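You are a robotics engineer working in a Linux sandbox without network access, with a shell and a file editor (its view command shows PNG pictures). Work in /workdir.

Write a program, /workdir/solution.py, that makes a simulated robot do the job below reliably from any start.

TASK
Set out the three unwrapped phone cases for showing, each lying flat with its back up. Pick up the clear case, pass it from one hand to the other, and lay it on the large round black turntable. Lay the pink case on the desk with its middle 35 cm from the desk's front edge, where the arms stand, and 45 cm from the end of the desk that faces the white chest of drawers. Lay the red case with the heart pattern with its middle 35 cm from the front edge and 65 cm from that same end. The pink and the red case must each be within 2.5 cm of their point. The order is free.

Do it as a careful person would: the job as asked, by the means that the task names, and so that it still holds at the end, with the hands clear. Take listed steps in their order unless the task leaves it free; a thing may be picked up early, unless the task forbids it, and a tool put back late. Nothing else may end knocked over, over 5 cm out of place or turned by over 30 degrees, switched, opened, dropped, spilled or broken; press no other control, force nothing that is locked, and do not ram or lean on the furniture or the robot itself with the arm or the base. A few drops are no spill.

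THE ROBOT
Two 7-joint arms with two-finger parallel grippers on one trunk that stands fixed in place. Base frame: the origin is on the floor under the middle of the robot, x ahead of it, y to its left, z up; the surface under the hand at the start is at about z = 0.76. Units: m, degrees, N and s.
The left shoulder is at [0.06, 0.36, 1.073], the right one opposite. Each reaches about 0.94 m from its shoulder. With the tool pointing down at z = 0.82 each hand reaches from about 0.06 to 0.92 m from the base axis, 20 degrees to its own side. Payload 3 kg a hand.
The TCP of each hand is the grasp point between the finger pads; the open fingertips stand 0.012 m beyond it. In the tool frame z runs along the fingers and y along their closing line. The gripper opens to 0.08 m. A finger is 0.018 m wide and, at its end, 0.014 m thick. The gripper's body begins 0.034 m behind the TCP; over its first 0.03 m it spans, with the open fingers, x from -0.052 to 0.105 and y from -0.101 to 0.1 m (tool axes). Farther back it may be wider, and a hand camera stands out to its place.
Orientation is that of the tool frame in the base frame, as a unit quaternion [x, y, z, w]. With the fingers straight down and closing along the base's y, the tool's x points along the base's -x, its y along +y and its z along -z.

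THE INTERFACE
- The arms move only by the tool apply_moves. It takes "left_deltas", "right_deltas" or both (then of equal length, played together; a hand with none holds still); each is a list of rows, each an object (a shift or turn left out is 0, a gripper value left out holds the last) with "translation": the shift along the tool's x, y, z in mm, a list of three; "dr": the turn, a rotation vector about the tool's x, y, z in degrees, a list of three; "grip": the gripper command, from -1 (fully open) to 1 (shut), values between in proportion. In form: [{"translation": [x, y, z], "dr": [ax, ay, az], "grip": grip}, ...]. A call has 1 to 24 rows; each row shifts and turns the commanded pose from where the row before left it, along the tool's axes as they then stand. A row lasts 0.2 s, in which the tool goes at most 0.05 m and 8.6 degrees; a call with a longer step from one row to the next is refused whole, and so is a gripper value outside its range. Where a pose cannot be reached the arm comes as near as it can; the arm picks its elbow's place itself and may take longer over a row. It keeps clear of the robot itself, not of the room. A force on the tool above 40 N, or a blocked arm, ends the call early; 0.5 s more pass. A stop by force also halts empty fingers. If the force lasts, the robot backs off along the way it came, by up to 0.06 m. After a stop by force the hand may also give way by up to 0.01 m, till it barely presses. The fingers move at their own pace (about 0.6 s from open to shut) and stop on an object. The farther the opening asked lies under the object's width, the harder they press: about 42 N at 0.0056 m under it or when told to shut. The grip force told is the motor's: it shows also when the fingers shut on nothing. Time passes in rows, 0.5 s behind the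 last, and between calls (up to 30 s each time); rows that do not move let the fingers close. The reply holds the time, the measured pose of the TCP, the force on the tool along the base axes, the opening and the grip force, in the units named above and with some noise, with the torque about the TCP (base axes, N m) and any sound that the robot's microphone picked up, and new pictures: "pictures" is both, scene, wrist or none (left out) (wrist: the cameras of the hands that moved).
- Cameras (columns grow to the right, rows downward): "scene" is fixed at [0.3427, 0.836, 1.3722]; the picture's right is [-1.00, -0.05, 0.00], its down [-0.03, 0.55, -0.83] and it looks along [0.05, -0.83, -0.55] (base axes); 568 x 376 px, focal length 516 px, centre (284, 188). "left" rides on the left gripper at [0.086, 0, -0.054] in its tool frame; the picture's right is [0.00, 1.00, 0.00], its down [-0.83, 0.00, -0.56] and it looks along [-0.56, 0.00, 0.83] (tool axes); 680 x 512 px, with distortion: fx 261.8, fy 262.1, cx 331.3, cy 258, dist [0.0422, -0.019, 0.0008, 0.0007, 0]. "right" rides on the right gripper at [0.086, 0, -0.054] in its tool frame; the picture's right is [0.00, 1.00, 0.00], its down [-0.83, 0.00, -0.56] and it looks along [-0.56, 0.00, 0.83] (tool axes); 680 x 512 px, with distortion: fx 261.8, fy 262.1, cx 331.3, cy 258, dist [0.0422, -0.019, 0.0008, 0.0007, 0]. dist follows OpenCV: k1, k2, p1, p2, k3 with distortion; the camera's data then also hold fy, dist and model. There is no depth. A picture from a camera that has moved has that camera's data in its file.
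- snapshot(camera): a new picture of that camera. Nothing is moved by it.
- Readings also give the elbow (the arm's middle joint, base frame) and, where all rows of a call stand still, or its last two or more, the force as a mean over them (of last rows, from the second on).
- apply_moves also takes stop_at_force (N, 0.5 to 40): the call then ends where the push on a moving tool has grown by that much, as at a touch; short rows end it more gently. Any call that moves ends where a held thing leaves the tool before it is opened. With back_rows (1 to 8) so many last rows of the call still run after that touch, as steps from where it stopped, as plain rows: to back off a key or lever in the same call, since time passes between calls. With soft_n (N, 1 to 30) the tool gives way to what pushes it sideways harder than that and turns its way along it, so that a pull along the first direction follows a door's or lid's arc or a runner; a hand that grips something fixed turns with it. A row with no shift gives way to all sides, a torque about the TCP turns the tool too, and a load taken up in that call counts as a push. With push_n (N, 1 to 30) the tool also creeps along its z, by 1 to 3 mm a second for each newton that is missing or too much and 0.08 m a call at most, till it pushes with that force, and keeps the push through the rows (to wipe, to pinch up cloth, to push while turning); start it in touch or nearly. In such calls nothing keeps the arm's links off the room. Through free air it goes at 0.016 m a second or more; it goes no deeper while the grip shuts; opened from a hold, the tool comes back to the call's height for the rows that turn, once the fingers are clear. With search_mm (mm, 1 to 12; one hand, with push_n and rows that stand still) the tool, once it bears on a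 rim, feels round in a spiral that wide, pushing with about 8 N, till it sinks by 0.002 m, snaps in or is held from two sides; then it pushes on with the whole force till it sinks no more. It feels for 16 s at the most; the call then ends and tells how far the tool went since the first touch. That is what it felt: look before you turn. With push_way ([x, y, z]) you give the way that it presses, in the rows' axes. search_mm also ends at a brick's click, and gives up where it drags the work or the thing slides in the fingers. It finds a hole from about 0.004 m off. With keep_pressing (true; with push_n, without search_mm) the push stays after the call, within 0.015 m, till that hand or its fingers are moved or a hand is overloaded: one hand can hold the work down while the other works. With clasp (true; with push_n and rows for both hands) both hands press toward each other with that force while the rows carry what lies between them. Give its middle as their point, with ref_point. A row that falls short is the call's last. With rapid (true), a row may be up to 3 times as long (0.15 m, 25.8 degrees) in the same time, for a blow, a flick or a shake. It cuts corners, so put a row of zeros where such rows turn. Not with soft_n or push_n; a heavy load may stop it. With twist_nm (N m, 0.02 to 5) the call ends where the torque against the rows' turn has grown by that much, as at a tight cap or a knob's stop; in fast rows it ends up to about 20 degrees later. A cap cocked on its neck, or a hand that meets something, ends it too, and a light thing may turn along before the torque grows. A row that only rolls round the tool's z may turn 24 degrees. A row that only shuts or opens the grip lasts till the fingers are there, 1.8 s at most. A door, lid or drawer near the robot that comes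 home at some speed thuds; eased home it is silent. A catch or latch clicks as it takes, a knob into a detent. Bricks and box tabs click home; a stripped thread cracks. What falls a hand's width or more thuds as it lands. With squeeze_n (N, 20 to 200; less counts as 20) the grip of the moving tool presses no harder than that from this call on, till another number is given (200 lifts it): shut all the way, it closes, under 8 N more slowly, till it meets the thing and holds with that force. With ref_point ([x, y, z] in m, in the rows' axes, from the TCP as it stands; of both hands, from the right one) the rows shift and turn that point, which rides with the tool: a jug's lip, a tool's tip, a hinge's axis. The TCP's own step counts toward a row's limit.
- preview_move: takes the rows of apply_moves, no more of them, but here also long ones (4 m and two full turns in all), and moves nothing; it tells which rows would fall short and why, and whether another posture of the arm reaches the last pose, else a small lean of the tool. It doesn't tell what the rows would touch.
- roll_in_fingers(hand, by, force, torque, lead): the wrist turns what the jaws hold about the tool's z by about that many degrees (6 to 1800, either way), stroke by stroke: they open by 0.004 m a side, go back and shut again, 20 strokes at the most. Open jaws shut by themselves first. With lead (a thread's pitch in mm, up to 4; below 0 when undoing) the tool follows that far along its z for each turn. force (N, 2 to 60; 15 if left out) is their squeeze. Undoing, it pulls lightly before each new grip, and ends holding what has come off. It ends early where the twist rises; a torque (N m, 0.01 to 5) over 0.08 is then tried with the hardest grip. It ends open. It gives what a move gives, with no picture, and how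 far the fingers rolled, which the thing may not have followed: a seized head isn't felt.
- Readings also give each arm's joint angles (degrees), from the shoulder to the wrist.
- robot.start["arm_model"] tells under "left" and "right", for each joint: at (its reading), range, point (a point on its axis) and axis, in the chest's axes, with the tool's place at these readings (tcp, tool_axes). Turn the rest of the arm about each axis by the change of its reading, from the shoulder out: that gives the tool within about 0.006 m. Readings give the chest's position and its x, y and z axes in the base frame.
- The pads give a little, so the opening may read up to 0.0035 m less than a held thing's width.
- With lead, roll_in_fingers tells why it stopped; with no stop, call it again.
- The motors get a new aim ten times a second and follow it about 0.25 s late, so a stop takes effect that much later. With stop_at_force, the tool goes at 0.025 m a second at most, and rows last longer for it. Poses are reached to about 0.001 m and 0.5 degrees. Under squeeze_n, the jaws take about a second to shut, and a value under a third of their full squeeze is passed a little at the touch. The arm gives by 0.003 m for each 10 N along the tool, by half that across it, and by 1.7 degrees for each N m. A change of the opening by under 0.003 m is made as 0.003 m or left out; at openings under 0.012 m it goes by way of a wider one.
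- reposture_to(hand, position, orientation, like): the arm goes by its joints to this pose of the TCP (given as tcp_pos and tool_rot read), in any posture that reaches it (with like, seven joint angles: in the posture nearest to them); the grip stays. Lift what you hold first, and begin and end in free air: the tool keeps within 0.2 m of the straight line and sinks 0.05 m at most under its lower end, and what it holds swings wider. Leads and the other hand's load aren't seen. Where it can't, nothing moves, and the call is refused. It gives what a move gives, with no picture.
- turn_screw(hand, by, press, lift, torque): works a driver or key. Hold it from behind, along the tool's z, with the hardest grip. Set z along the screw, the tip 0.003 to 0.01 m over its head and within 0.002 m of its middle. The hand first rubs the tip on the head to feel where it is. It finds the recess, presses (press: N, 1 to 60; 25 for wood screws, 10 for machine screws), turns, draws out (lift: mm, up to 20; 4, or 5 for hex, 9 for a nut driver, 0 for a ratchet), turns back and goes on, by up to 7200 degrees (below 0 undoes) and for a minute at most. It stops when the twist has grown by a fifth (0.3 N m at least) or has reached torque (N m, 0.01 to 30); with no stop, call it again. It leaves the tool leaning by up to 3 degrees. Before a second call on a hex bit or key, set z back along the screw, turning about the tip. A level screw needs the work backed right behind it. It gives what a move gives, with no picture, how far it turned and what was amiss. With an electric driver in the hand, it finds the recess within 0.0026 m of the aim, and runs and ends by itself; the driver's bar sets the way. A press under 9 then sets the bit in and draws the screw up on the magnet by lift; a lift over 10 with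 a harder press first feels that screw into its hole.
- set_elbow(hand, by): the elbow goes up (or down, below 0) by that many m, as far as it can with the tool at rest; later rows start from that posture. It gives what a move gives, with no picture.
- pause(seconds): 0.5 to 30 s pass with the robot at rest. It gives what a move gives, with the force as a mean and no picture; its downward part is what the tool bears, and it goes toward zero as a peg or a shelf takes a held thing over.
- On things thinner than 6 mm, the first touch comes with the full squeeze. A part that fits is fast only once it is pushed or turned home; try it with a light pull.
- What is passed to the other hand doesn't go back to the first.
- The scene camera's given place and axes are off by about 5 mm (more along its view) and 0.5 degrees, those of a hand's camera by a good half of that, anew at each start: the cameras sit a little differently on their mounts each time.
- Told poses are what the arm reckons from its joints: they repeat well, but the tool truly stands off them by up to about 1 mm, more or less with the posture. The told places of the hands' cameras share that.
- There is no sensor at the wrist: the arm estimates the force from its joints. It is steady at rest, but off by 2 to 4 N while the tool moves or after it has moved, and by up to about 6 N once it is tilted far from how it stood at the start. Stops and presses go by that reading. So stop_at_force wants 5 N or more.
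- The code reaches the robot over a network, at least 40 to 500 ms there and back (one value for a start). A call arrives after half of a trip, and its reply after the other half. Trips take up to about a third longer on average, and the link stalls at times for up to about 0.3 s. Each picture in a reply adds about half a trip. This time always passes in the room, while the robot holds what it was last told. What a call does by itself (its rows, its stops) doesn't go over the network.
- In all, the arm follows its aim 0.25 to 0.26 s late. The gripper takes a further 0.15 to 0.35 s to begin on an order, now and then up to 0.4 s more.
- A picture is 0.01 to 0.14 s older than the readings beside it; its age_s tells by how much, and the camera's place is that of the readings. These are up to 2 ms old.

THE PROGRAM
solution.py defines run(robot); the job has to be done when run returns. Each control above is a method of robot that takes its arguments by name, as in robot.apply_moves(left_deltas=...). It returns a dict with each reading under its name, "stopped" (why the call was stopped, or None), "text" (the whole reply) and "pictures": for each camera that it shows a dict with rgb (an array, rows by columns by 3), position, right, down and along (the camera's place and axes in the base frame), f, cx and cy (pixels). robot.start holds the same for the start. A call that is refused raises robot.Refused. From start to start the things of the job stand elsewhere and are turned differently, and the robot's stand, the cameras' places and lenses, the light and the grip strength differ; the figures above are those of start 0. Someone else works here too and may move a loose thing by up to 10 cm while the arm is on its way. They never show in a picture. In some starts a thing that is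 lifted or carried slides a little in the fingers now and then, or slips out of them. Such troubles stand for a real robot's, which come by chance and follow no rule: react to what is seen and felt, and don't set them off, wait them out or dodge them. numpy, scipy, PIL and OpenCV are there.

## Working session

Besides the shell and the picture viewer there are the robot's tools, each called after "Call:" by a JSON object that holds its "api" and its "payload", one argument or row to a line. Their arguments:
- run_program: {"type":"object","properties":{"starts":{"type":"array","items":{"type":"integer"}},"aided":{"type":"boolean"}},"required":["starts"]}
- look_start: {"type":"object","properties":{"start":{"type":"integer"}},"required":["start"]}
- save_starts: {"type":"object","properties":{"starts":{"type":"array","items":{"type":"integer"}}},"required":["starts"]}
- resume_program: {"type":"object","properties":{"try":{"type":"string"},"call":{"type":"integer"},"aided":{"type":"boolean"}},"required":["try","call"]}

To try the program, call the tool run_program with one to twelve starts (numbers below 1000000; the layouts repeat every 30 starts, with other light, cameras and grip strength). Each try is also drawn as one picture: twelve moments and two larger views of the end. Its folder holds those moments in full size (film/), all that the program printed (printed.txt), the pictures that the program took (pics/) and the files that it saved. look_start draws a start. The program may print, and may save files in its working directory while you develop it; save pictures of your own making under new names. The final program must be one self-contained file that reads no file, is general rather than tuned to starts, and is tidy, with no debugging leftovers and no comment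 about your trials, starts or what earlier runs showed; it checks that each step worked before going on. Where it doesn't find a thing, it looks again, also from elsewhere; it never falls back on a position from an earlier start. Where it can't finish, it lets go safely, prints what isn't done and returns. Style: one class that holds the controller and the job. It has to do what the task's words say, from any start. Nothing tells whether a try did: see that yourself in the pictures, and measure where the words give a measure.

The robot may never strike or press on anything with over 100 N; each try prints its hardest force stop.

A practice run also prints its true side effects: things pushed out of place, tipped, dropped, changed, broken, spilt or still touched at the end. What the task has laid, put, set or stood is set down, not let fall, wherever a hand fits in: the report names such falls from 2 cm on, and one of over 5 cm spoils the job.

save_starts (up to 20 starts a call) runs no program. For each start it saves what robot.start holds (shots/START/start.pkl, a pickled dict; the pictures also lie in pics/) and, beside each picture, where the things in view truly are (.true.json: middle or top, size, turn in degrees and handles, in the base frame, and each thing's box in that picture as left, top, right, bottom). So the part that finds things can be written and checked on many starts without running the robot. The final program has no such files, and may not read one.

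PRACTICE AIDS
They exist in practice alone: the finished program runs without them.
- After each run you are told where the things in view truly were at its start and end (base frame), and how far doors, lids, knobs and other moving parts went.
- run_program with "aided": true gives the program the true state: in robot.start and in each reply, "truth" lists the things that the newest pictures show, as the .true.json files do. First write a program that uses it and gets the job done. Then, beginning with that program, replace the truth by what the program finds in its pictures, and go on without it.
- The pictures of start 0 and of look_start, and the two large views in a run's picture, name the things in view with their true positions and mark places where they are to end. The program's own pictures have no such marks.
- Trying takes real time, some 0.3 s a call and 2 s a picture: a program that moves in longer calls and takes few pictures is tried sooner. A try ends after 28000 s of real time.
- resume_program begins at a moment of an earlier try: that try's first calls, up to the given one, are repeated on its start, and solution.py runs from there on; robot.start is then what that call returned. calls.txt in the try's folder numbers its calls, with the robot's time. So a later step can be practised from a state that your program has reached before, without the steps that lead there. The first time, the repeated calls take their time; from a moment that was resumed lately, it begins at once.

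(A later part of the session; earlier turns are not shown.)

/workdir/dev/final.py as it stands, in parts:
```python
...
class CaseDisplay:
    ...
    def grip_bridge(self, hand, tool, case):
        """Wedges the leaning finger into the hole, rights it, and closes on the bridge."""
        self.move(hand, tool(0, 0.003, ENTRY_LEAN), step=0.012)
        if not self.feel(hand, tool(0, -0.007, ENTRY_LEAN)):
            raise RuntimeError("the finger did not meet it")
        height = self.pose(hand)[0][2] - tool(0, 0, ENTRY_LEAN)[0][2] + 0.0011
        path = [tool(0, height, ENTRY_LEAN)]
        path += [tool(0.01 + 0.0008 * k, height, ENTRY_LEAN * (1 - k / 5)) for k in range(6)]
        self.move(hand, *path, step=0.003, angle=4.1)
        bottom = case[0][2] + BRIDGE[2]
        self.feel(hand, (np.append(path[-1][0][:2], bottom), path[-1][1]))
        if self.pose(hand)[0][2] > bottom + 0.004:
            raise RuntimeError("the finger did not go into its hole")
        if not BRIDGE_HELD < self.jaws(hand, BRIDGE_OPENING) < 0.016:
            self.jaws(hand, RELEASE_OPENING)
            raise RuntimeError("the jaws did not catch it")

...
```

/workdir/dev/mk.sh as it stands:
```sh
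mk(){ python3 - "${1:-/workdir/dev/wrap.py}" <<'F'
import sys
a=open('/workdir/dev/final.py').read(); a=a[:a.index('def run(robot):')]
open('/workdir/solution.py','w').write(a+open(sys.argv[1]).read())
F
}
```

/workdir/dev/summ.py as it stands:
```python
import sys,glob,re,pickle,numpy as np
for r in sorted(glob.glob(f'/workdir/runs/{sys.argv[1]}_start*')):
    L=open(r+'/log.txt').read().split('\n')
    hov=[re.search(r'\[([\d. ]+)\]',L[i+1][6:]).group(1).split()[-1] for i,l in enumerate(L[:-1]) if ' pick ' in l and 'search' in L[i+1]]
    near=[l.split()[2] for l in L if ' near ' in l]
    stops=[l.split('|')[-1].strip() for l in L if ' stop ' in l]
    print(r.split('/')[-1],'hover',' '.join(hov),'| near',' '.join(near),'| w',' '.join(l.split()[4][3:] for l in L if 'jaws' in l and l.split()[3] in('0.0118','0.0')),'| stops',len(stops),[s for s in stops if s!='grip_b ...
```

```bash
cd /workdir; sed -n 1,36p runs/023_start23/log.txt | cut -c1-200; sed -n 1,40p runs/023_start23/calls.txt | cut -c1-200; grep -h "stop " runs/023_start*/log.txt | grep grip_bridge | cut -c1-130
```

```text
[8] look 0 look_down None right None
[8]  search clear [0.41 0.92] (array([ 0.2899, -0.0328,  0.76  ]), np.float64(0.3))
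[8]  search pink [0.38 0.98] (array([ 0.2758, -0.1529,  0.76  ]), np.float64(-0.2))
[8]  search red [0.85 0.91] (array([0.2436, 0.1637, 0.76  ]), np.float64(-1.0))
[14] look 1 look_down None left None
[21] look 2 survey None right None
[21]  tt True [ 0.7613 -0.196   0.799 ] [0.76, -0.195, 0.799]
[26] approach ('left', -1) [44, 1, 8, 135, 0, 44, -37]
[28]  jaws left 0.022 0.0223 0.0 z 0.9641
[30] look 3 pick clear left ([0.288, -0.03, 0.766], 0.0, 0)
[30]  search clear [0.32 0.92] (array([ 0.2885, -0.0285,  0.76  ]), np.float64(0.2))
[33] look 4 pick clear left ([0.288, -0.03, 0.766], 0.0, 0)
[33]  near 0.7 [0.0008 0.248 ]
[37] let_go RuntimeError('the finger did not meet it')
[47] look 5 look_down clear right ([0.288, -0.03, 0.766], 0.0, 0)
[47]  search clear [0.38 0.98] (array([ 0.2896, -0.0312,  0.76  ]), np.float64(-0.9))
[52] approach ('left', -1) [46, 1, 6, 135, 0, 44, -38]
[53]  jaws left 0.022 0.0223 0.0 z 0.9642
[55] look 6 pick clear left ([0.288, -0.03, 0.766], 0.0, 0)
[55]  search clear [0.38 0.98] (array([ 0.2883, -0.0289,  0.76  ]), np.float64(0.1))
[59] look 7 pick clear left ([0.288, -0.03, 0.766], 0.0, 0)
[59]  near 0.65 [0.0009 0.3307]
[62]  stop left [ 0.3583 -0.034   0.7877] [0.4, -1.7, 1.5] stopped in row 7 (left hand): the force on the tool changed by as much as was asked; the c | grip_bridge
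[67]  jaws left 0.0118 0.0137 18.7 z 0.7736
[73]  hold left 0.0137 19.5
[77]  jaws right 0.056 0.0562 0.0 z 0.9997
[78]  hold left 0.0137 19.0
[81]  jaws right 0.0 0.0108 33.7 z 0.8739
[82]  jaws left 0.019 0.0191 0.0 z 0.8098
[88]  hold right 0.0108 33.5
[92] look 8 lay_clear_case clear right ([0.745, -0.2, 0.869], 41.0, 29)
[92]  tt True [ 0.7577 -0.1963  0.799 ] [0.76, -0.195, 0.799]
[92]  hold right 0.0108 33.6
[94]  jaws right 0.04 0.04 0.6 z 0.8739
[96]  jaws right 0.08 0.0799 0.1 z 0.8739
[110] look 9 look_at_turntable clear right ([0.746, -0.197, 0.805], 40.0, 0)
1 1.3 s apply_moves
2 3.8 s reposture_to
3 4.6 s apply_moves
4 6.7 s reposture_to
5 7.6 s apply_moves
6 10.7 s reposture_to
7 13.2 s reposture_to
8 14.1 s apply_moves
9 16.8 s reposture_to
10 19.0 s reposture_to
11 20.6 s apply_moves
12 22.8 s reposture_to
13 26.1 s reposture_to
14 26.2 s preview_move
15 27.6 s apply_moves
16 28.7 s apply_moves
17 29.5 s apply_moves
18 32.4 s apply_moves
19 33.2 s apply_moves
20 34.6 s apply_moves
21 36.6 s apply_moves
22 38.3 s apply_moves
23 39.7 s apply_moves
24 42.9 s reposture_to
25 45.9 s reposture_to
26 46.7 s apply_moves
27 49.4 s reposture_to
28 52.0 s reposture_to
29 52.1 s preview_move
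30 52.9 s apply_moves
31 54.0 s apply_moves
32 54.8 s apply_moves
33 57.8 s apply_moves
34 58.6 s apply_moves
35 60.0 s apply_moves
36 62.1 s apply_moves
37 64.7 s apply_moves
38 66.3 s apply_moves
39 67.4 s apply_moves
40 68.8 s apply_moves
[62]  stop left [ 0.3583 -0.034   0.7877] [0.4, -1.7, 1.5] stopped in row 7 (left hand): the force on the tool changed by as much 
[145]  stop right [ 0.4265 -0.134   0.7889] [1.0, -1.9, 1.4] stopped in row 6 (right hand): the force on the tool changed by as mu
[179]  stop right [0.3127 0.1627 0.7887] [0.6, -0.9, 0.4] stopped in row 7 (right hand): the force on the tool changed by as much 
[48]  stop left [0.2281 0.069  0.7887] [0.5, -1.4, 1.7] stopped in row 6 (left hand): the force on the tool changed by as much as 
[111]  stop right [ 0.392  -0.1105  0.7879] [0.8, -0.4, 2.9] stopped in row 7 (right hand): the force on the tool changed by as mu
[144]  stop right [0.4592 0.2192 0.7878] [-0.2, -1.2, 2.5] stopped in row 7 (right hand): the force on the tool changed by as much
[53]  stop left [ 0.4047 -0.0848  0.7879] [-0.3, -1.4, 1.2] stopped in row 7 (left hand): the force on the tool changed by as much
[116]  stop left [ 0.3503 -0.3225  0.7877] [1.2, 0.9, 0.5] stopped in row 7 (left hand): the force on the tool changed by as much 
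[156]  stop left [0.3778 0.0275 0.7882] [0.6, 0.8, 3.8] stopped in row 7 (left hand): the force on the tool changed by as much as 
[35]  stop left [0.4164 0.1694 0.7879] [-2.3, 1.3, -1.4] stopped in row 7 (left hand): the force on the tool changed by as much as
[106]  stop left [0.4395 0.0009 0.7883] [-2.3, 1.5, 0.4] stopped in row 7 (left hand): the force on the tool changed by as much as
[152]  stop left [0.3999 0.2838 0.7884] [0.0, 0.6, -0.3] stopped in row 7 (left hand): the force on the tool changed by as much as
[54]  stop left [ 0.2521 -0.0116  0.7882] [-0.1, 1.1, 0.5] stopped in row 7 (left hand): the force on the tool changed by as much 
[119]  stop left [ 0.3917 -0.184   0.7885] [-0.1, -1.4, 0.2] stopped in row 7 (left hand): the force on the tool changed by as muc
[153]  stop right [0.3295 0.1701 0.7877] [0.2, 0.3, -0.6] stopped in row 7 (right hand): the force on the tool changed by as much 
[40]  stop left [ 0.2885 -0.0438  0.7875] [0.1, 0.4, 0.1] stopped in row 7 (left hand): the force on the tool changed by as much a
[123]  stop left [ 0.3165 -0.1425  0.787 ] [1.2, 0.2, -0.5] stopped in row 7 (left hand): the force on the tool changed by as much
[167]  stop right [0.324  0.1932 0.7886] [-0.9, 1.1, 0.9] stopped in row 7 (right hand): the force on the tool changed by as much 
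[32]  stop left [ 0.371  -0.036   0.7883] [-0.5, -0.1, 0.9] stopped in row 7 (left hand): the force on the tool changed by as much
[99]  stop left [ 0.3876 -0.1386  0.7881] [-0.5, -2.0, -0.8] stopped in row 7 (left hand): the force on the tool changed by as muc
[137]  stop right [0.3875 0.176  0.7889] [0.4, -0.3, 1.1] stopped in row 7 (right hand): the force on the tool changed by as much 
[28]  stop left [0.4508 0.039  0.7879] [1.3, -0.4, 3.0] stopped in row 7 (left hand): the force on the tool changed by as much as 
[88]  stop right [ 0.4182 -0.0688  0.7888] [0.3, -0.3, 2.0] stopped in row 7 (right hand): the force on the tool changed by as muc
[126]  stop right [0.4011 0.2307 0.7884] [-0.6, -0.7, 2.7] stopped in row 7 (right hand): the force on the tool changed by as much
```

```bash
cd /workdir/dev; sed -i 's/self.feel(hand, tool(0, -0.007, ENTRY_LEAN))/self.feel(hand, tool(0, -0.010, ENTRY_LEAN))/' final.py; grep -n "0.010, ENTRY" final.py; . ./mk.sh; mk; python3 -c "import ast;ast.parse(open('/workdir/solution.py').read())"
```

```text
561:        if not self.feel(hand, tool(0, -0.010, ENTRY_LEAN)):
```

Call:
{"api": "run_program", "payload": {
  "starts": [130,131,132,133,134,135,137,138],
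  "aided": true
}}

```text
start 130: the program ran to its end; ended at 202 s after 102 calls; force stops 0; side effects: none; picture: runs/024_start130/film.png
truly, at the start (base frame, m): clear argyle phone case middle [0.258, -0.042, 0.766], turned 16.0 degrees; turntable top [0.76, -0.195, 0.799], turned -90.0 degrees; pink argyle phone case middle [0.252, -0.236, 0.766], turned -90.0 degrees; right side of the desk top [0.59, -0.05, 0.76], turned -90.0 degrees; red heart phone case middle [0.268, 0.114, 0.766], turned -90.0 degrees; desk middle [0.57, 0.45, 0.38], turned -90.0 degrees; spray pump middle [0.525, -0.435, 0.891], slid to -0.0 (shut 0.0, open 0.006); microfibre cloth middle [0.544, -0.252, 0.761], its own corners [[0.468, -0.186, 0.761], [0.479, -0.323, 0.761], [0.616, -0.317, 0.761], [0.605, -0.18, 0.761]], 100% lying open; screen cleaner spray middle [0.525, -0.435, 0.819], turned -90.0 degrees; printer 7 key middle [0.666, -0.358, 0.813], slid to -0.0 (shut 0.0, open 0.002); printer 8 key middle [0.666, -0.386, 0.813], slid to -0.0 (shut 0.0, open 0.002); printer 4 key middle [0.691, -0.358, 0.813], slid to -0.0 (shut 0.0, open 0.002); printer 9 key middle [0.666, -0.414, 0.813], slid to -0.0 (shut 0.0, open 0.002); printer 5 key middle [0.691, -0.386, 0.813], slid to -0.0 (shut 0.0, open 0.002); red flower phone case middle [0.715, 0.308, 0.767], turned -84.0 degrees; turntable power key middle [0.682, -0.195, 0.776], slid to -0.0 (shut 0.0, open 0.002)
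truly, at the end (base frame, m): clear argyle phone case middle [0.748, -0.196, 0.805], turned -50.0 degrees; turntable top [0.76, -0.195, 0.799], turned -90.0 degrees; pink argyle phone case middle [0.539, -0.05, 0.766], turned -90.0 degrees; right side of the desk top [0.59, -0.05, 0.76], turned -90.0 degrees; red heart phone case middle [0.539, 0.151, 0.766], turned -90.0 degrees; desk middle [0.57, 0.45, 0.38], turned -90.0 degrees; spray pump middle [0.525, -0.435, 0.891], slid to -0.0 (shut 0.0, open 0.006); screen cleaner spray middle [0.525, -0.435, 0.819], turned -90.0 degrees; printer 9 key middle [0.666, -0.414, 0.813], slid to -0.0 (shut 0.0, open 0.002); printer print key middle [0.666, -0.442, 0.813], slid to -0.0 (shut 0.0, open 0.002); printer 8 key middle [0.666, -0.386, 0.813], slid to -0.0 (shut 0.0, open 0.002); printer 7 key middle [0.666, -0.358, 0.813], slid to -0.0 (shut 0.0, open 0.002); printer 6 key middle [0.691, -0.414, 0.813], slid to -0.0 (shut 0.0, open 0.002); printer 0 key middle [0.691, -0.442, 0.813], slid to -0.0 (shut 0.0, open 0.002); printer 5 key middle [0.691, -0.386, 0.813], slid to -0.0 (shut 0.0, open 0.002); printer 4 key middle [0.691, -0.358, 0.813], slid to -0.0 (shut 0.0, open 0.002)
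truly, parts that move: spray pump slides from 0 (shut) to 6 (open) mm: -0 at the start, -0 to -0 on the way, -0 at the end; printer 7 key slides from 0 (shut) to 2 (open) mm: -0 at the start, -0 to -0 on the way, -0 at the end; printer 8 key slides from 0 (shut) to 2 (open) mm: -0 at the start, -0 to -0 on the way, -0 at the end; printer 4 key slides from 0 (shut) to 2 (open) mm: -0 at the start, -0 to -0 on the way, -0 at the end; printer 9 key slides from 0 (shut) to 2 (open) mm: -0 at the start, -0 to -0 on the way, -0 at the end; printer 5 key slides from 0 (shut) to 2 (open) mm: -0 at the start, -0 to -0 on the way, -0 at the end; turntable power key slides from 0 (shut) to 2 (open) mm: -0 at the start, -0 to -0 on the way, -0 at the end; printer 1 key slides from 0 (shut) to 2 (open) mm: -0 at the start, -0 to -0 on the way, -0 at the end
All three cases are set out.

start 131: the program ran to its end; ended at 250 s after 129 calls; force stops 0; side effects: none; picture: runs/024_start131/film.png
truly, at the start (base frame, m): clear argyle phone case middle [0.416, 0.064, 0.766], turned 80.0 degrees; turntable top [0.81, -0.195, 0.799], turned -90.0 degrees; pink argyle phone case middle [0.385, -0.071, 0.766], turned -90.0 degrees; right side of the desk top [0.64, -0.05, 0.76], turned -90.0 degrees; red heart phone case middle [0.456, 0.183, 0.766], turned -90.0 degrees; desk middle [0.621, 0.45, 0.38], turned -90.0 degrees; microfibre cloth middle [0.594, -0.252, 0.761], its own corners [[0.518, -0.186, 0.761], [0.529, -0.323, 0.761], [0.666, -0.317, 0.761], [0.655, -0.18, 0.761]], 100% lying open; spray pump middle [0.575, -0.435, 0.891], slid to -0.0 (shut 0.0, open 0.006); turntable power key middle [0.732, -0.195, 0.776], slid to -0.0 (shut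 0.0, open 0.002); printer 7 key middle [0.716, -0.358, 0.813], slid to -0.0 (shut 0.0, open 0.002); screen cleaner spray middle [0.575, -0.435, 0.819], turned -90.0 degrees; printer 4 key middle [0.741, -0.358, 0.813], slid to -0.0 (shut 0.0, open 0.002); printer 8 key middle [0.716, -0.386, 0.813], slid to -0.0 (shut 0.0, open 0.002); printer 5 key middle [0.741, -0.386, 0.813], slid to -0.0 (shut 0.0, open 0.002); printer 1 key middle [0.766, -0.358, 0.813], slid to -0.0 (shut 0.0, open 0.002); printer 9 key middle [0.716, -0.414, 0.813], slid to -0.0 (shut 0.0, open 0.002)
truly, at the end (base frame, m): clear argyle phone case middle [0.797, -0.192, 0.805], turned -49.0 degrees; turntable top [0.81, -0.195, 0.799], turned -90.0 degrees; pink argyle phone case middle [0.587, -0.05, 0.766], turned -90.0 degrees; right side of the desk top [0.64, -0.05, 0.76], turned -90.0 degrees; red heart phone case middle [0.589, 0.149, 0.766], turned -90.0 degrees; desk middle [0.621, 0.45, 0.38], turned -90.0 degrees; spray pump middle [0.575, -0.435, 0.891], slid to -0.0 (shut 0.0, open 0.006); screen cleaner spray middle [0.575, -0.435, 0.819], turned -90.0 degrees; phone middle [0.5, 0.512, 0.765], turned -90.0 degrees; printer 9 key middle [0.716, -0.414, 0.813], slid to -0.0 (shut 0.0, open 0.002); printer print key middle [0.716, -0.442, 0.813], slid to -0.0 (shut 0.0, open 0.002); printer 8 key middle [0.716, -0.386, 0.813], slid to -0.0 (shut 0.0, open 0.002); printer 7 key middle [0.716, -0.358, 0.813], slid to -0.0 (shut 0.0, open 0.002); printer 6 key middle [0.741, -0.414, 0.813], slid to -0.0 (shut 0.0, open 0.002); printer 0 key middle [0.741, -0.442, 0.813], slid to -0.0 (shut 0.0, open 0.002); printer 5 key middle [0.741, -0.386, 0.813], slid to -0.0 (shut 0.0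, open 0.002)
truly, parts that move: spray pump slides from 0 (shut) to 6 (open) mm: -0 at the start, -0 to -0 on the way, -0 at the end; turntable power key slides from 0 (shut) to 2 (open) mm: -0 at the start, -0 to -0 on the way, -0 at the end; printer 7 key slides from 0 (shut) to 2 (open) mm: -0 at the start, -0 to -0 on the way, -0 at the end; printer 4 key slides from 0 (shut) to 2 (open) mm: -0 at the start, -0 to -0 on the way, -0 at the end; printer 8 key slides from 0 (shut) to 2 (open) mm: -0 at the start, -0 to -0 on the way, -0 at the end; printer 5 key slides from 0 (shut) to 2 (open) mm: -0 at the start, -0 to -0 on the way, -0 at the end; printer 1 key slides from 0 (shut) to 2 (open) mm: -0 at the start, -0 to -0 on the way, -0 at the end; printer 9 key slides from 0 (shut) to 2 (open) mm: -0 at the start, -0 to -0 on the way, -0 at the end
The clear case: it is no longer under the finger.
The red case: the finger did not go into its hole.
All three cases are set out.

start 132: the program ran to its end; ended at 191 s after 114 calls; force stops 0; side effects: none; picture: runs/024_start132/film.png
truly, at the start (base frame, m): clear argyle phone case middle [0.323, 0.028, 0.766], turned 11.0 degrees; turntable top [0.76, -0.245, 0.799], turned -90.0 degrees; pink argyle phone case middle [0.304, -0.125, 0.766], turned -90.0 degrees; right side of the desk top [0.59, -0.1, 0.76], turned -90.0 degrees; red heart phone case middle [0.311, 0.224, 0.766], turned -90.0 degrees; desk middle [0.571, 0.4, 0.38], turned -90.0 degrees; spray pump middle [0.525, -0.485, 0.891], slid to -0.0 (shut 0.0, open 0.006); microfibre cloth middle [0.544, -0.302, 0.761], its own corners [[0.468, -0.236, 0.761], [0.479, -0.374, 0.761], [0.616, -0.367, 0.761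], [0.605, -0.23, 0.761]], 100% lying open; screen cleaner spray middle [0.525, -0.485, 0.819], turned -90.0 degrees; printer 7 key middle [0.666, -0.408, 0.813], slid to -0.0 (shut 0.0, open 0.002); turntable power key middle [0.682, -0.245, 0.776], slid to -0.0 (shut 0.0, open 0.002); printer 8 key middle [0.666, -0.436, 0.813], slid to -0.0 (shut 0.0, open 0.002); printer 4 key middle [0.691, -0.408, 0.813], slid to -0.0 (shut 0.0, open 0.002); printer 5 key middle [0.691, -0.436, 0.813], slid to -0.0 (shut 0.0, open 0.002); printer 9 key middle [0.666, -0.464, 0.813], slid to -0.0 (shut 0.0, open 0.002); printer 1 key middle [0.716, -0.408, 0.813], slid to -0.0 (shut 0.0, open 0.002)
truly, at the end (base frame, m): clear argyle phone case middle [0.748, -0.246, 0.805], turned -50.0 degrees; turntable top [0.76, -0.245, 0.799], turned -90.0 degrees; pink argyle phone case middle [0.535, -0.102, 0.766], turned -89.0 degrees; right side of the desk top [0.59, -0.1, 0.76], turned -90.0 degrees; red heart phone case middle [0.534, 0.099, 0.766], turned -90.0 degrees; desk middle [0.571, 0.4, 0.38], turned -90.0 degrees; spray pump middle [0.525, -0.485, 0.891], slid to -0.0 (shut 0.0, open 0.006); screen cleaner spray middle [0.525, -0.485, 0.819], turned -90.0 degrees; printer 7 key middle [0.666, -0.408, 0.813], slid to -0.0 (shut 0.0, open 0.002); printer 8 key middle [0.666, -0.436, 0.813], slid to -0.0 (shut 0.0, open 0.002); printer 9 key middle [0.666, -0.464, 0.813], slid to -0.0 (shut 0.0, open 0.002); printer print key middle [0.666, -0.492, 0.813], slid to -0.0 (shut 0.0, open 0.002); printer 4 key middle [0.691, -0.408, 0.813], slid to -0.0 (shut 0.0, open 0.002); printer 5 key middle [0.691, -0.436, 0.813], slid to -0.0 (shut 0.0, open 0.002); printer 6 key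 middle [0.691, -0.464, 0.813], slid to -0.0 (shut 0.0, open 0.002); printer 0 key middle [0.691, -0.492, 0.813], slid to -0.0 (shut 0.0, open 0.002)
truly, parts that move: spray pump slides from 0 (shut) to 6 (open) mm: -0 at the start, -0 to -0 on the way, -0 at the end; printer 7 key slides from 0 (shut) to 2 (open) mm: -0 at the start, -0 to -0 on the way, -0 at the end; turntable power key slides from 0 (shut) to 2 (open) mm: -0 at the start, -0 to -0 on the way, -0 at the end; printer 8 key slides from 0 (shut) to 2 (open) mm: -0 at the start, -0 to -0 on the way, -0 at the end; printer 4 key slides from 0 (shut) to 2 (open) mm: -0 at the start, -0 to -0 on the way, -0 at the end; printer 5 key slides from 0 (shut) to 2 (open) mm: -0 at the start, -0 to -0 on the way, -0 at the end; printer 9 key slides from 0 (shut) to 2 (open) mm: -0 at the start, -0 to -0 on the way, -0 at the end; printer 1 key slides from 0 (shut) to 2 (open) mm: -0 at the start, -0 to -0 on the way, -0 at the end
The clear case: it is no longer under the finger.
All three cases are set out.

start 133: the program ran to its end; ended at 190 s after 102 calls; force stops 0; side effects: none; picture: runs/024_start133/film.png
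truly, at the start (base frame, m): clear argyle phone case middle [0.299, -0.03, 0.766], turned -90.0 degrees; turntable top [0.76, -0.195, 0.799], turned -90.0 degrees; pink argyle phone case middle [0.245, -0.15, 0.766], turned -90.0 degrees; right side of the desk top [0.59, -0.05, 0.76], turned -90.0 degrees; red heart phone case middle [0.272, 0.203, 0.766], turned -90.0 degrees; desk middle [0.57, 0.45, 0.38], turned -90.0 degrees; red flower phone case middle [0.715, 0.308, 0.767], turned -84.0 degrees; red flower case bag middle [0.713, 0.308, 0.767]; spray pump middle [0.525, -0.435, 0.891], slid to -0.0 (shut 0.0, open 0.006); microfibre cloth middle [0.544, -0.252, 0.761], its own corners [[0.468, -0.186, 0.761], [0.479, -0.323, 0.761], [0.616, -0.317, 0.761], [0.605, -0.18, 0.761]], 100% lying open; printer 7 key middle [0.666, -0.358, 0.813], slid to -0.0 (shut 0.0, open 0.002); turntable power key middle [0.682, -0.195, 0.776], slid to -0.0 (shut 0.0, open 0.002); empty case bag middle [0.869, 0.257, 0.76]; screen cleaner spray middle [0.525, -0.435, 0.819], turned -90.0 degrees; printer 4 key middle [0.691, -0.358, 0.813], slid to -0.0 (shut 0.0, open 0.002); printer 8 key middle [0.666, -0.386, 0.813], slid to -0.0 (shut 0.0, open 0.002)
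truly, at the end (base frame, m): clear argyle phone case middle [0.75, -0.195, 0.805], turned -50.0 degrees; turntable top [0.76, -0.195, 0.799], turned -90.0 degrees; pink argyle phone case middle [0.538, -0.046, 0.766], turned -90.0 degrees; right side of the desk top [0.59, -0.05, 0.76], turned -90.0 degrees; red heart phone case middle [0.537, 0.156, 0.766], turned -89.0 degrees; desk middle [0.57, 0.45, 0.38], turned -90.0 degrees; spray pump middle [0.525, -0.435, 0.891], slid to -0.0 (shut 0.0, open 0.006); screen cleaner spray middle [0.525, -0.435, 0.819], turned -90.0 degrees; printer 9 key middle [0.666, -0.414, 0.813], slid to -0.0 (shut 0.0, open 0.002); printer print key middle [0.666, -0.442, 0.813], slid to -0.0 (shut 0.0, open 0.002); printer 8 key middle [0.666, -0.386, 0.813], slid to -0.0 (shut 0.0, open 0.002); printer 7 key middle [0.666, -0.358, 0.813], slid to -0.0 (shut 0.0, open 0.002); printer 6 key middle [0.691, -0.414, 0.813], slid to -0.0 (shut 0.0, open 0.002); printer 0 key middle [0.691, -0.442, 0.813], slid to -0.0 (shut 0.0, open 0.002); printer 5 key middle [0.691, -0.386, 0.813], slid to -0.0 (shut 0.0, open 0.002); printer 4 key middle [0.691, -0.358, 0.813], slid to -0.0 (shut 0.0, open 0.002)
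truly, parts that move: spray pump slides from 0 (shut) to 6 (open) mm: -0 at the start, -0 to -0 on the way, -0 at the end; printer 7 key slides from 0 (shut) to 2 (open) mm: -0 at the start, -0 to -0 on the way, -0 at the end; turntable power key slides from 0 (shut) to 2 (open) mm: -0 at the start, -0 to -0 on the way, -0 at the end; printer 4 key slides from 0 (shut) to 2 (open) mm: -0 at the start, -0 to -0 on the way, -0 at the end; printer 8 key slides from 0 (shut) to 2 (open) mm: -0 at the start, -0 to -0 on the way, -0 at the end; printer 5 key slides from 0 (shut) to 2 (open) mm: -0 at the start, -0 to -0 on the way, -0 at the end; printer 1 key slides from 0 (shut) to 2 (open) mm: -0 at the start, -0 to -0 on the way, -0 at the end; printer 9 key slides from 0 (shut) to 2 (open) mm: -0 at the start, -0 to -0 on the way, -0 at the end
All three cases are set out.

start 134: the program ran to its end; ended at 194 s after 118 calls; force stops 0; side effects: none; picture: runs/024_start134/film.png
truly, at the start (base frame, m): clear argyle phone case middle [0.38, 0.144, 0.766], turned -90.0 degrees; turntable top [0.81, -0.195, 0.799], turned -90.0 degrees; pink argyle phone case middle [0.441, -0.083, 0.766], turned -90.0 degrees; right side of the desk top [0.64, -0.05, 0.76], turned -90.0 degrees; red heart phone case middle [0.45, 0.283, 0.766], turned -90.0 degrees; desk middle [0.621, 0.45, 0.38], turned -90.0 degrees; printer 7 key middle [0.716, -0.358, 0.813], slid to -0.0 (shut 0.0, open 0.002); turntable power key middle [0.732, -0.195, 0.776], slid to -0.0 (shut 0.0, open 0.002); spray pump middle [0.575, -0.435, 0.891], slid to -0.0 (shut 0.0, open 0.006); microfibre cloth middle [0.594, -0.252, 0.761], its own corners [[0.518, -0.186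, 0.761], [0.529, -0.324, 0.761], [0.666, -0.317, 0.761], [0.655, -0.18, 0.761]], 100% lying open; printer 4 key middle [0.741, -0.358, 0.813], slid to -0.0 (shut 0.0, open 0.002); printer 8 key middle [0.716, -0.386, 0.813], slid to -0.0 (shut 0.0, open 0.002); printer 1 key middle [0.766, -0.358, 0.813], slid to -0.0 (shut 0.0, open 0.002); printer 5 key middle [0.741, -0.386, 0.813], slid to -0.0 (shut 0.0, open 0.002); turntable platter middle [0.81, -0.195, 0.796], turned to -0.0 degrees (shut 0.0, open 360.0); printer 9 key middle [0.716, -0.414, 0.813], slid to -0.0 (shut 0.0, open 0.002)
truly, at the end (base frame, m): clear argyle phone case middle [0.8, -0.198, 0.805], turned -49.0 degrees; turntable top [0.81, -0.195, 0.799], turned -90.0 degrees; pink argyle phone case middle [0.587, -0.051, 0.766], turned -90.0 degrees; right side of the desk top [0.64, -0.05, 0.76], turned -90.0 degrees; red heart phone case middle [0.587, 0.149, 0.766], turned -90.0 degrees; desk middle [0.621, 0.45, 0.38], turned -90.0 degrees; spray pump middle [0.575, -0.435, 0.891], slid to -0.0 (shut 0.0, open 0.006); screen cleaner spray middle [0.575, -0.435, 0.819], turned -90.0 degrees; printer 9 key middle [0.716, -0.414, 0.813], slid to -0.0 (shut 0.0, open 0.002); printer print key middle [0.716, -0.442, 0.813], slid to -0.0 (shut 0.0, open 0.002); printer 8 key middle [0.716, -0.386, 0.813], slid to -0.0 (shut 0.0, open 0.002); printer 7 key middle [0.716, -0.358, 0.813], slid to -0.0 (shut 0.0, open 0.002); printer 6 key middle [0.741, -0.414, 0.813], slid to -0.0 (shut 0.0, open 0.002); printer 0 key middle [0.741, -0.442, 0.813], slid to -0.0 (shut 0.0, open 0.002); printer 5 key middle [0.741, -0.386, 0.813], slid to -0.0 (shut 0.0, open 0.002); phone middle [0.5, 0.574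, 0.765], turned -90.0 degrees
truly, parts that move: printer 7 key slides from 0 (shut) to 2 (open) mm: -0 at the start, -0 to -0 on the way, -0 at the end; turntable power key slides from 0 (shut) to 2 (open) mm: -0 at the start, -0 to -0 on the way, -0 at the end; spray pump slides from 0 (shut) to 6 (open) mm: -0 at the start, -0 to -0 on the way, -0 at the end; printer 4 key slides from 0 (shut) to 2 (open) mm: -0 at the start, -0 to -0 on the way, -0 at the end; printer 8 key slides from 0 (shut) to 2 (open) mm: -0 at the start, -0 to -0 on the way, -0 at the end; printer 1 key slides from 0 (shut) to 2 (open) mm: -0 at the start, -0 to -0 on the way, -0 at the end; printer 5 key slides from 0 (shut) to 2 (open) mm: -0 at the start, -0 to -0 on the way, -0 at the end; turntable platter turns from 0 (shut) to 360 (open) degrees: -0 at the start, -0.2 to 0.5 on the way, 0.5 at the end
The red case: stopped in row 4 (left hand): the held thing left the tool; the commanded pose is now the measured one.
All three cases are set out.

start 135: the program ran to its end; ended at 172 s after 100 calls; force stops 0; side effects: none; picture: runs/024_start135/film.png
truly, at the start (base frame, m): clear argyle phone case middle [0.339, 0.059, 0.766], turned -117.0 degrees; turntable top [0.81, -0.145, 0.799], turned -90.0 degrees; pink argyle phone case middle [0.339, -0.07, 0.766], turned -90.0 degrees; right side of the desk top [0.64, 0.0, 0.76], turned -90.0 degrees; red heart phone case middle [0.401, 0.196, 0.766], turned -90.0 degrees; desk middle [0.621, 0.5, 0.38], turned -90.0 degrees; spray pump middle [0.575, -0.385, 0.891], slid to -0.0 (shut 0.0, open 0.006); microfibre cloth middle [0.594, -0.202, 0.761], its own corners [[0.518, -0.136, 0.761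], [0.529, -0.274, 0.761], [0.666, -0.267, 0.761], [0.655, -0.13, 0.761]], 100% lying open; turntable power key middle [0.732, -0.145, 0.776], slid to -0.0 (shut 0.0, open 0.002); printer 7 key middle [0.716, -0.308, 0.813], slid to -0.0 (shut 0.0, open 0.002); screen cleaner spray middle [0.575, -0.385, 0.819], turned -90.0 degrees; printer 4 key middle [0.741, -0.308, 0.813], slid to -0.0 (shut 0.0, open 0.002); printer 8 key middle [0.716, -0.336, 0.813], slid to -0.0 (shut 0.0, open 0.002); printer 5 key middle [0.741, -0.336, 0.813], slid to -0.0 (shut 0.0, open 0.002); printer 1 key middle [0.766, -0.308, 0.813], slid to -0.0 (shut 0.0, open 0.002); red flower phone case middle [0.766, 0.358, 0.767], turned -84.0 degrees
truly, at the end (base frame, m): clear argyle phone case middle [0.797, -0.146, 0.805], turned -50.0 degrees; turntable top [0.81, -0.145, 0.799], turned -90.0 degrees; pink argyle phone case middle [0.589, 0.0, 0.766], turned -90.0 degrees; right side of the desk top [0.64, 0.0, 0.76], turned -90.0 degrees; red heart phone case middle [0.589, 0.199, 0.766], turned -90.0 degrees; desk middle [0.621, 0.5, 0.38], turned -90.0 degrees; spray pump middle [0.575, -0.385, 0.891], slid to -0.0 (shut 0.0, open 0.006); screen cleaner spray middle [0.575, -0.385, 0.819], turned -90.0 degrees; printer print key middle [0.716, -0.392, 0.813], slid to -0.0 (shut 0.0, open 0.002); printer 9 key middle [0.716, -0.364, 0.813], slid to -0.0 (shut 0.0, open 0.002); printer 8 key middle [0.716, -0.336, 0.813], slid to -0.0 (shut 0.0, open 0.002); printer 0 key middle [0.741, -0.392, 0.813], slid to -0.0 (shut 0.0, open 0.002); printer 7 key middle [0.716, -0.308, 0.813], slid to -0.0 (shut 0.0, open 0.002); printer 6 key middle [0.741, -0.364, 0.813], slid to -0.0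 (shut 0.0, open 0.002); printer 5 key middle [0.741, -0.336, 0.813], slid to -0.0 (shut 0.0, open 0.002); printer clear key middle [0.766, -0.392, 0.813], slid to -0.0 (shut 0.0, open 0.002)
truly, parts that move: spray pump slides from 0 (shut) to 6 (open) mm: -0 at the start, -0 to -0 on the way, -0 at the end; turntable power key slides from 0 (shut) to 2 (open) mm: -0 at the start, -0 to -0 on the way, -0 at the end; printer 7 key slides from 0 (shut) to 2 (open) mm: -0 at the start, -0 to -0 on the way, -0 at the end; printer 4 key slides from 0 (shut) to 2 (open) mm: -0 at the start, -0 to -0 on the way, -0 at the end; printer 8 key slides from 0 (shut) to 2 (open) mm: -0 at the start, -0 to -0 on the way, -0 at the end; printer 5 key slides from 0 (shut) to 2 (open) mm: -0 at the start, -0 to -0 on the way, -0 at the end; printer 1 key slides from 0 (shut) to 2 (open) mm: -0 at the start, -0 to -0 on the way, -0 at the end; volume down key slides from 0 (shut) to 1 (open) mm: -0 at the start, -0 to -0 on the way, -0 at the end
All three cases are set out.

start 137: the program ran to its end; ended at 209 s after 119 calls; force stops 0; side effects: none; picture: runs/024_start137/film.png
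truly, at the start (base frame, m): clear argyle phone case middle [0.332, 0.073, 0.766], turned -98.0 degrees; turntable top [0.76, -0.145, 0.799], turned -90.0 degrees; pink argyle phone case middle [0.34, -0.089, 0.766], turned -90.0 degrees; right side of the desk top [0.59, 0.0, 0.76], turned -90.0 degrees; red heart phone case middle [0.345, 0.248, 0.766], turned -90.0 degrees; desk middle [0.571, 0.5, 0.38], turned -90.0 degrees; volume up key middle [0.455, 0.409, 0.764], slid to -0.0 (shut 0.0, open 0.001); volume down key middle [0.443, 0.409, 0.764], slid to -0.0 (shut 0.0, open 0.001); phone middle [0.412, 0.45, 0.765], turned -90.0 degrees; spray pump middle [0.525, -0.385, 0.891], slid to -0.0 (shut 0.0, open 0.006); microfibre cloth middle [0.544, -0.202, 0.761], its own corners [[0.468, -0.136, 0.761], [0.479, -0.274, 0.761], [0.616, -0.267, 0.761], [0.605, -0.13, 0.761]], 100% lying open; printer 7 key middle [0.666, -0.308, 0.813], slid to -0.0 (shut 0.0, open 0.002); red flower phone case middle [0.716, 0.358, 0.767], turned -84.0 degrees; red flower case bag middle [0.713, 0.357, 0.767]; turntable power key middle [0.682, -0.145, 0.776], slid to -0.0 (shut 0.0, open 0.002); screen cleaner spray middle [0.525, -0.385, 0.819], turned -90.0 degrees
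truly, at the end (base frame, m): clear argyle phone case middle [0.749, -0.148, 0.805], turned -50.0 degrees; turntable top [0.76, -0.145, 0.799], turned -90.0 degrees; pink argyle phone case middle [0.537, 0.0, 0.766], turned -90.0 degrees; right side of the desk top [0.59, 0.0, 0.76], turned -90.0 degrees; red heart phone case middle [0.536, 0.2, 0.766], turned -90.0 degrees; desk middle [0.571, 0.5, 0.38], turned -90.0 degrees; spray pump middle [0.525, -0.385, 0.891], slid to -0.0 (shut 0.0, open 0.006); screen cleaner spray middle [0.525, -0.385, 0.819], turned -90.0 degrees; printer print key middle [0.666, -0.392, 0.813], slid to -0.0 (shut 0.0, open 0.002); printer 9 key middle [0.666, -0.364, 0.813], slid to -0.0 (shut 0.0, open 0.002); printer 8 key middle [0.666, -0.336, 0.813], slid to -0.0 (shut 0.0, open 0.002); printer 0 key middle [0.691, -0.392, 0.813], slid to -0.0 (shut 0.0, open 0.002); printer 6 key middle [0.691, -0.364, 0.813], slid to -0.0 (shut 0.0, open 0.002); printer 7 key middle [0.666, -0.308, 0.813], slid to -0.0 (shut 0.0, open 0.002); printer 5 key middle [0.691, -0.336, 0.813], slid to -0.0 (shut 0.0, open 0.002); printer clear key middle [0.716, -0.392, 0.813], slid to -0.0 (shut 0.0, open 0.002)
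truly, parts that move: volume up key slides from 0 (shut) to 1 (open) mm: -0 at the start, -0 to -0 on the way, -0 at the end; volume down key slides from 0 (shut) to 1 (open) mm: -0 at the start, -0 to -0 on the way, -0 at the end; spray pump slides from 0 (shut) to 6 (open) mm: -0 at the start, -0 to -0 on the way, -0 at the end; printer 7 key slides from 0 (shut) to 2 (open) mm: -0 at the start, -0 to -0 on the way, -0 at the end; turntable power key slides from 0 (shut) to 2 (open) mm: -0 at the start, -0 to -0 on the way, -0 at the end; printer 4 key slides from 0 (shut) to 2 (open) mm: -0 at the start, -0 to -0 on the way, -0 at the end; printer 8 key slides from 0 (shut) to 2 (open) mm: -0 at the start, -0 to -0 on the way, -0 at the end; printer print key slides from 0 (shut) to 2 (open) mm: -0 at the start, -0 to -0 on the way, -0 at the end
The red case: stopped in row 4 (right hand): the held thing left the tool; the commanded pose is now the measured one.
All three cases are set out.

start 138: the program ran to its end; ended at 167 s after 100 calls; force stops 0; side effects: none; picture: runs/024_start138/film.png
truly, at the start (base frame, m): clear argyle phone case middle [0.431, 0.09, 0.766], turned -126.0 degrees; turntable top [0.81, -0.195, 0.799], turned -90.0 degrees; pink argyle phone case middle [0.431, -0.099, 0.766], turned -90.0 degrees; right side of the desk top [0.64, -0.05, 0.76], turned -90.0 degrees; red heart phone case middle [0.451, 0.267, 0.766], turned -90.0 degrees; desk middle [0.621, 0.45, 0.38], turned -90.0 degrees; microfibre cloth middle [0.594, -0.252, 0.761], its own corners [[0.518, -0.186, 0.761], [0.529, -0.324, 0.761], [0.666, -0.317, 0.761], [0.655, -0.18, 0.761]], 100% lying open; spray pump middle [0.575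, -0.435, 0.891], slid to -0.0 (shut 0.0, open 0.006); turntable power key middle [0.732, -0.195, 0.776], slid to -0.0 (shut 0.0, open 0.002); screen cleaner spray middle [0.575, -0.435, 0.819], turned -90.0 degrees; printer 7 key middle [0.716, -0.358, 0.813], slid to -0.0 (shut 0.0, open 0.002); printer 4 key middle [0.741, -0.358, 0.813], slid to -0.0 (shut 0.0, open 0.002); printer 8 key middle [0.716, -0.386, 0.813], slid to -0.0 (shut 0.0, open 0.002); turntable platter middle [0.81, -0.195, 0.796], turned to -0.0 degrees (shut 0.0, open 360.0); phone middle [0.5, 0.524, 0.765], turned -90.0 degrees; printer 5 key middle [0.741, -0.386, 0.813], slid to -0.0 (shut 0.0, open 0.002)
truly, at the end (base frame, m): clear argyle phone case middle [0.797, -0.197, 0.805], turned -49.0 degrees; turntable top [0.81, -0.195, 0.799], turned -90.0 degrees; pink argyle phone case middle [0.586, -0.049, 0.766], turned -90.0 degrees; right side of the desk top [0.64, -0.05, 0.76], turned -90.0 degrees; red heart phone case middle [0.585, 0.15, 0.766], turned -90.0 degrees; desk middle [0.621, 0.45, 0.38], turned -90.0 degrees; spray pump middle [0.575, -0.435, 0.891], slid to -0.0 (shut 0.0, open 0.006); screen cleaner spray middle [0.575, -0.435, 0.819], turned -90.0 degrees; printer 9 key middle [0.716, -0.414, 0.813], slid to -0.0 (shut 0.0, open 0.002); printer print key middle [0.716, -0.442, 0.813], slid to -0.0 (shut 0.0, open 0.002); printer 8 key middle [0.716, -0.386, 0.813], slid to -0.0 (shut 0.0, open 0.002); phone middle [0.5, 0.524, 0.765], turned -90.0 degrees; printer 7 key middle [0.716, -0.358, 0.813], slid to -0.0 (shut 0.0, open 0.002); printer 6 key middle [0.741, -0.414, 0.813], slid to -0.0 (shut 0.0, open 0.002); printer 0 key middle [0.741, -0.442, 0.813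], slid to -0.0 (shut 0.0, open 0.002); printer 5 key middle [0.741, -0.386, 0.813], slid to -0.0 (shut 0.0, open 0.002)
truly, parts that move: spray pump slides from 0 (shut) to 6 (open) mm: -0 at the start, -0 to -0 on the way, -0 at the end; turntable power key slides from 0 (shut) to 2 (open) mm: -0 at the start, -0 to -0 on the way, -0 at the end; printer 7 key slides from 0 (shut) to 2 (open) mm: -0 at the start, -0 to -0 on the way, -0 at the end; printer 4 key slides from 0 (shut) to 2 (open) mm: -0 at the start, -0 to -0 on the way, -0 at the end; printer 8 key slides from 0 (shut) to 2 (open) mm: -0 at the start, -0 to -0 on the way, -0 at the end; turntable platter turns from 0 (shut) to 360 (open) degrees: -0 at the start, -0 to -0 on the way, -0 at the end; printer 5 key slides from 0 (shut) to 2 (open) mm: -0 at the start, -0 to -0 on the way, -0 at the end; printer 9 key slides from 0 (shut) to 2 (open) mm: -0 at the start, -0 to -0 on the way, -0 at the end
All three cases are set out.
```

```bash
cd /workdir; python3 dev/summ.py 024; for s in 131 134 137; do echo == $s; grep -n -B8 -A8 "let_go Runtime.*\(hole\|left the\)" runs/024_start$s/log.txt | cut -c1-210; done
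```

```text
024_start130 hover 0.98 1. 0.92 | near 0.8 0.91 0.91 | w 138 108 138 135 | stops 3 []
024_start131 hover 0.98 0.98 1. 0.92 1. | near 0.1 0.78 0.91 0.74 0.89 | w 136 109 136 136 | stops 6 ['set_down']
024_start132 hover 0.94 0.99 0.99 0.99 | near 0.15 0.81 0.92 0.9 | w 137 109 137 137 | stops 3 []
024_start133 hover 0.98 1. 0.98 | near 0.89 0.92 0.91 | w 139 109 139 139 | stops 4 ['set_down']
024_start134 hover 0.99 0.99 0.99 1. | near 0.46 0.92 0.9 0.89 | w 137 109 137 137 137 | stops 6 ['pick', 'set_down']
024_start135 hover 0.95 0.99 0.99 | near 0.63 0.89 0.91 | w 136 109 136 136 | stops 3 []
024_start137 hover 0.98 1. 0.98 0.98 | near 0.63 0.91 0.91 0.91 | w 138 109 138 138 138 | stops 6 ['set_down', 'pick']
024_start138 hover 0.98 0.99 0.99 | near 0.8 0.92 0.89 | w 137 109 137 137 | stops 3 []
== 131
50-[164] approach ('left', -1) [10, 2, 12, 134, 0, 45, -70]
51-[166]  jaws left 0.022 0.0217 0.0 z 0.9644
52-[168] look 13 pick red left ([0.456, 0.183, 0.766], 0.0, 0)
53-[168]  search red [0.55 0.92] (array([0.4563, 0.183 , 0.76  ]), np.float64(0.5))
54-[172] look 14 pick red left ([0.456, 0.183, 0.766], 0.0, 0)
55-[172]  near 0.74 [0.0011 0.3387]
56-[176]  stop left [0.5263 0.1782 0.7883] [-1.6, -1.0, 4.3] stopped in row 7 (left hand): the force on the tool changed by as much as was asked; the c | grip_bridge
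57-[180]  stop left [0.5178 0.178  0.7841] [-2.6, 1.5, 2.1] stopped in row 3 (left hand): the force on the tool changed by as much as was asked; the c | grip_bridge
58:[180] let_go RuntimeError('the finger did not go into its hole')
59-[190] look 15 look_down red left ([0.447, 0.183, 0.766], 0.0, 0)
60-[190]  search red [0.64 1.  ] (array([0.4452, 0.1828, 0.76  ]), np.float64(0.0))
61-[194] approach ('left', -1) [15, 0, 7, 136, 0, 44, -68]
62-[195]  jaws left 0.022 0.0217 0.0 z 0.9635
63-[198] look 16 pick red left ([0.447, 0.183, 0.766], 0.0, 0)
64-[198]  search red [0.61 1.  ] (array([0.4469, 0.1836, 0.76  ]), np.float64(0.5))
65-[202] look 17 pick red left ([0.447, 0.183, 0.766], 0.0, 0)
66-[202]  near 0.89 [0.0006 0.1573]
== 134
42-[120]  jaws left 0.022 0.0224 0.0 z 0.964
43-[122] look 10 pick red left ([0.45, 0.283, 0.766], 0.0, 0)
44-[122]  search red [0.6  0.99] (array([0.4509, 0.2825, 0.76  ]), np.float64(0.6))
45-[125] look 11 pick red left ([0.45, 0.283, 0.766], 0.0, 0)
46-[125]  near 0.9 [0.0021 0.6027]
47-[128]  stop left [0.5211 0.2778 0.7885] [-2.6, 1.0, 2.6] stopped in row 7 (left hand): the force on the tool changed by as much as was asked; the c | grip_bridge
48-[134]  jaws left 0.0118 0.0137 19.3 z 0.7753
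49-[135]  stop left [0.5125 0.2774 0.8044] [-0.9, 1.4, 0.5] stopped in row 4 (left hand): the held thing left the tool; the commanded pose is now the  | pick
50:[135] let_go RuntimeError('stopped in row 4 (left hand): the held thing left the tool; the commanded pose is now the measured one')
51-[143] look 12 look_down red left ([0.445, 0.281, 0.766], 1.0, 0)
52-[143]  search red [0.64 1.  ] (array([0.4448, 0.2808, 0.76  ]), np.float64(0.5))
53-[146] approach ('left', -1) [10, -4, 0, 141, 0, 43, -79]
54-[148]  jaws left 0.022 0.0224 0.1 z 0.9641
55-[149] look 13 pick red left ([0.445, 0.281, 0.766], 1.0, 0)
56-[149]  search red [0.61 1.  ] (array([0.4449, 0.2806, 0.76  ]), np.float64(1.1))
57-[153] look 14 pick red left ([0.445, 0.281, 0.766], 1.0, 0)
58-[153]  near 0.89 [0.0019 0.4107]
== 137
43-[122]  jaws right 0.022 0.0218 0.0 z 0.964
44-[124] look 10 pick red right ([0.345, 0.248, 0.766], 0.0, 0)
45-[124]  search red [0.58 0.98] (array([0.3464, 0.2471, 0.76  ]), np.float64(-0.2))
46-[128] look 11 pick red right ([0.345, 0.248, 0.766], 0.0, 0)
47-[128]  near 0.91 [0.0013 0.6453]
48-[132]  stop right [0.4166 0.2413 0.7885] [0.5, 1.0, 3.0] stopped in row 8 (right hand): the force on the tool changed by as much as was asked; the  | grip_bridge
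49-[138]  jaws right 0.0118 0.0138 17.7 z 0.7746
50-[139]  stop right [0.4074 0.2417 0.8049] [0.6, 0.1, -1.1] stopped in row 4 (right hand): the held thing left the tool; the commanded pose is now the | pick
51:[139] let_go RuntimeError('stopped in row 4 (right hand): the held thing left the tool; the commanded pose is now the measured one')
52-[149] look 12 look_down red left ([0.34, 0.248, 0.766], 0.0, 0)
53-[149]  search red [0.64 1.  ] (array([0.3407, 0.2477, 0.76  ]), np.float64(-0.5))
54-[154] approach ('right', 1) [58, 32, 2, 88, -1, 60, -30]
55-[157]  jaws right 0.022 0.0218 0.1 z 0.964
56-[159] look 13 pick red right ([0.34, 0.248, 0.766], 0.0, 0)
57-[159]  search red [0.63 0.98] (array([0.3419, 0.2468, 0.76  ]), np.float64(-1.0))
58-[163] look 14 pick red right ([0.34, 0.248, 0.766], 0.0, 0)
59-[163]  near 0.91 [1.1000e-03 1.4613e+00]
```

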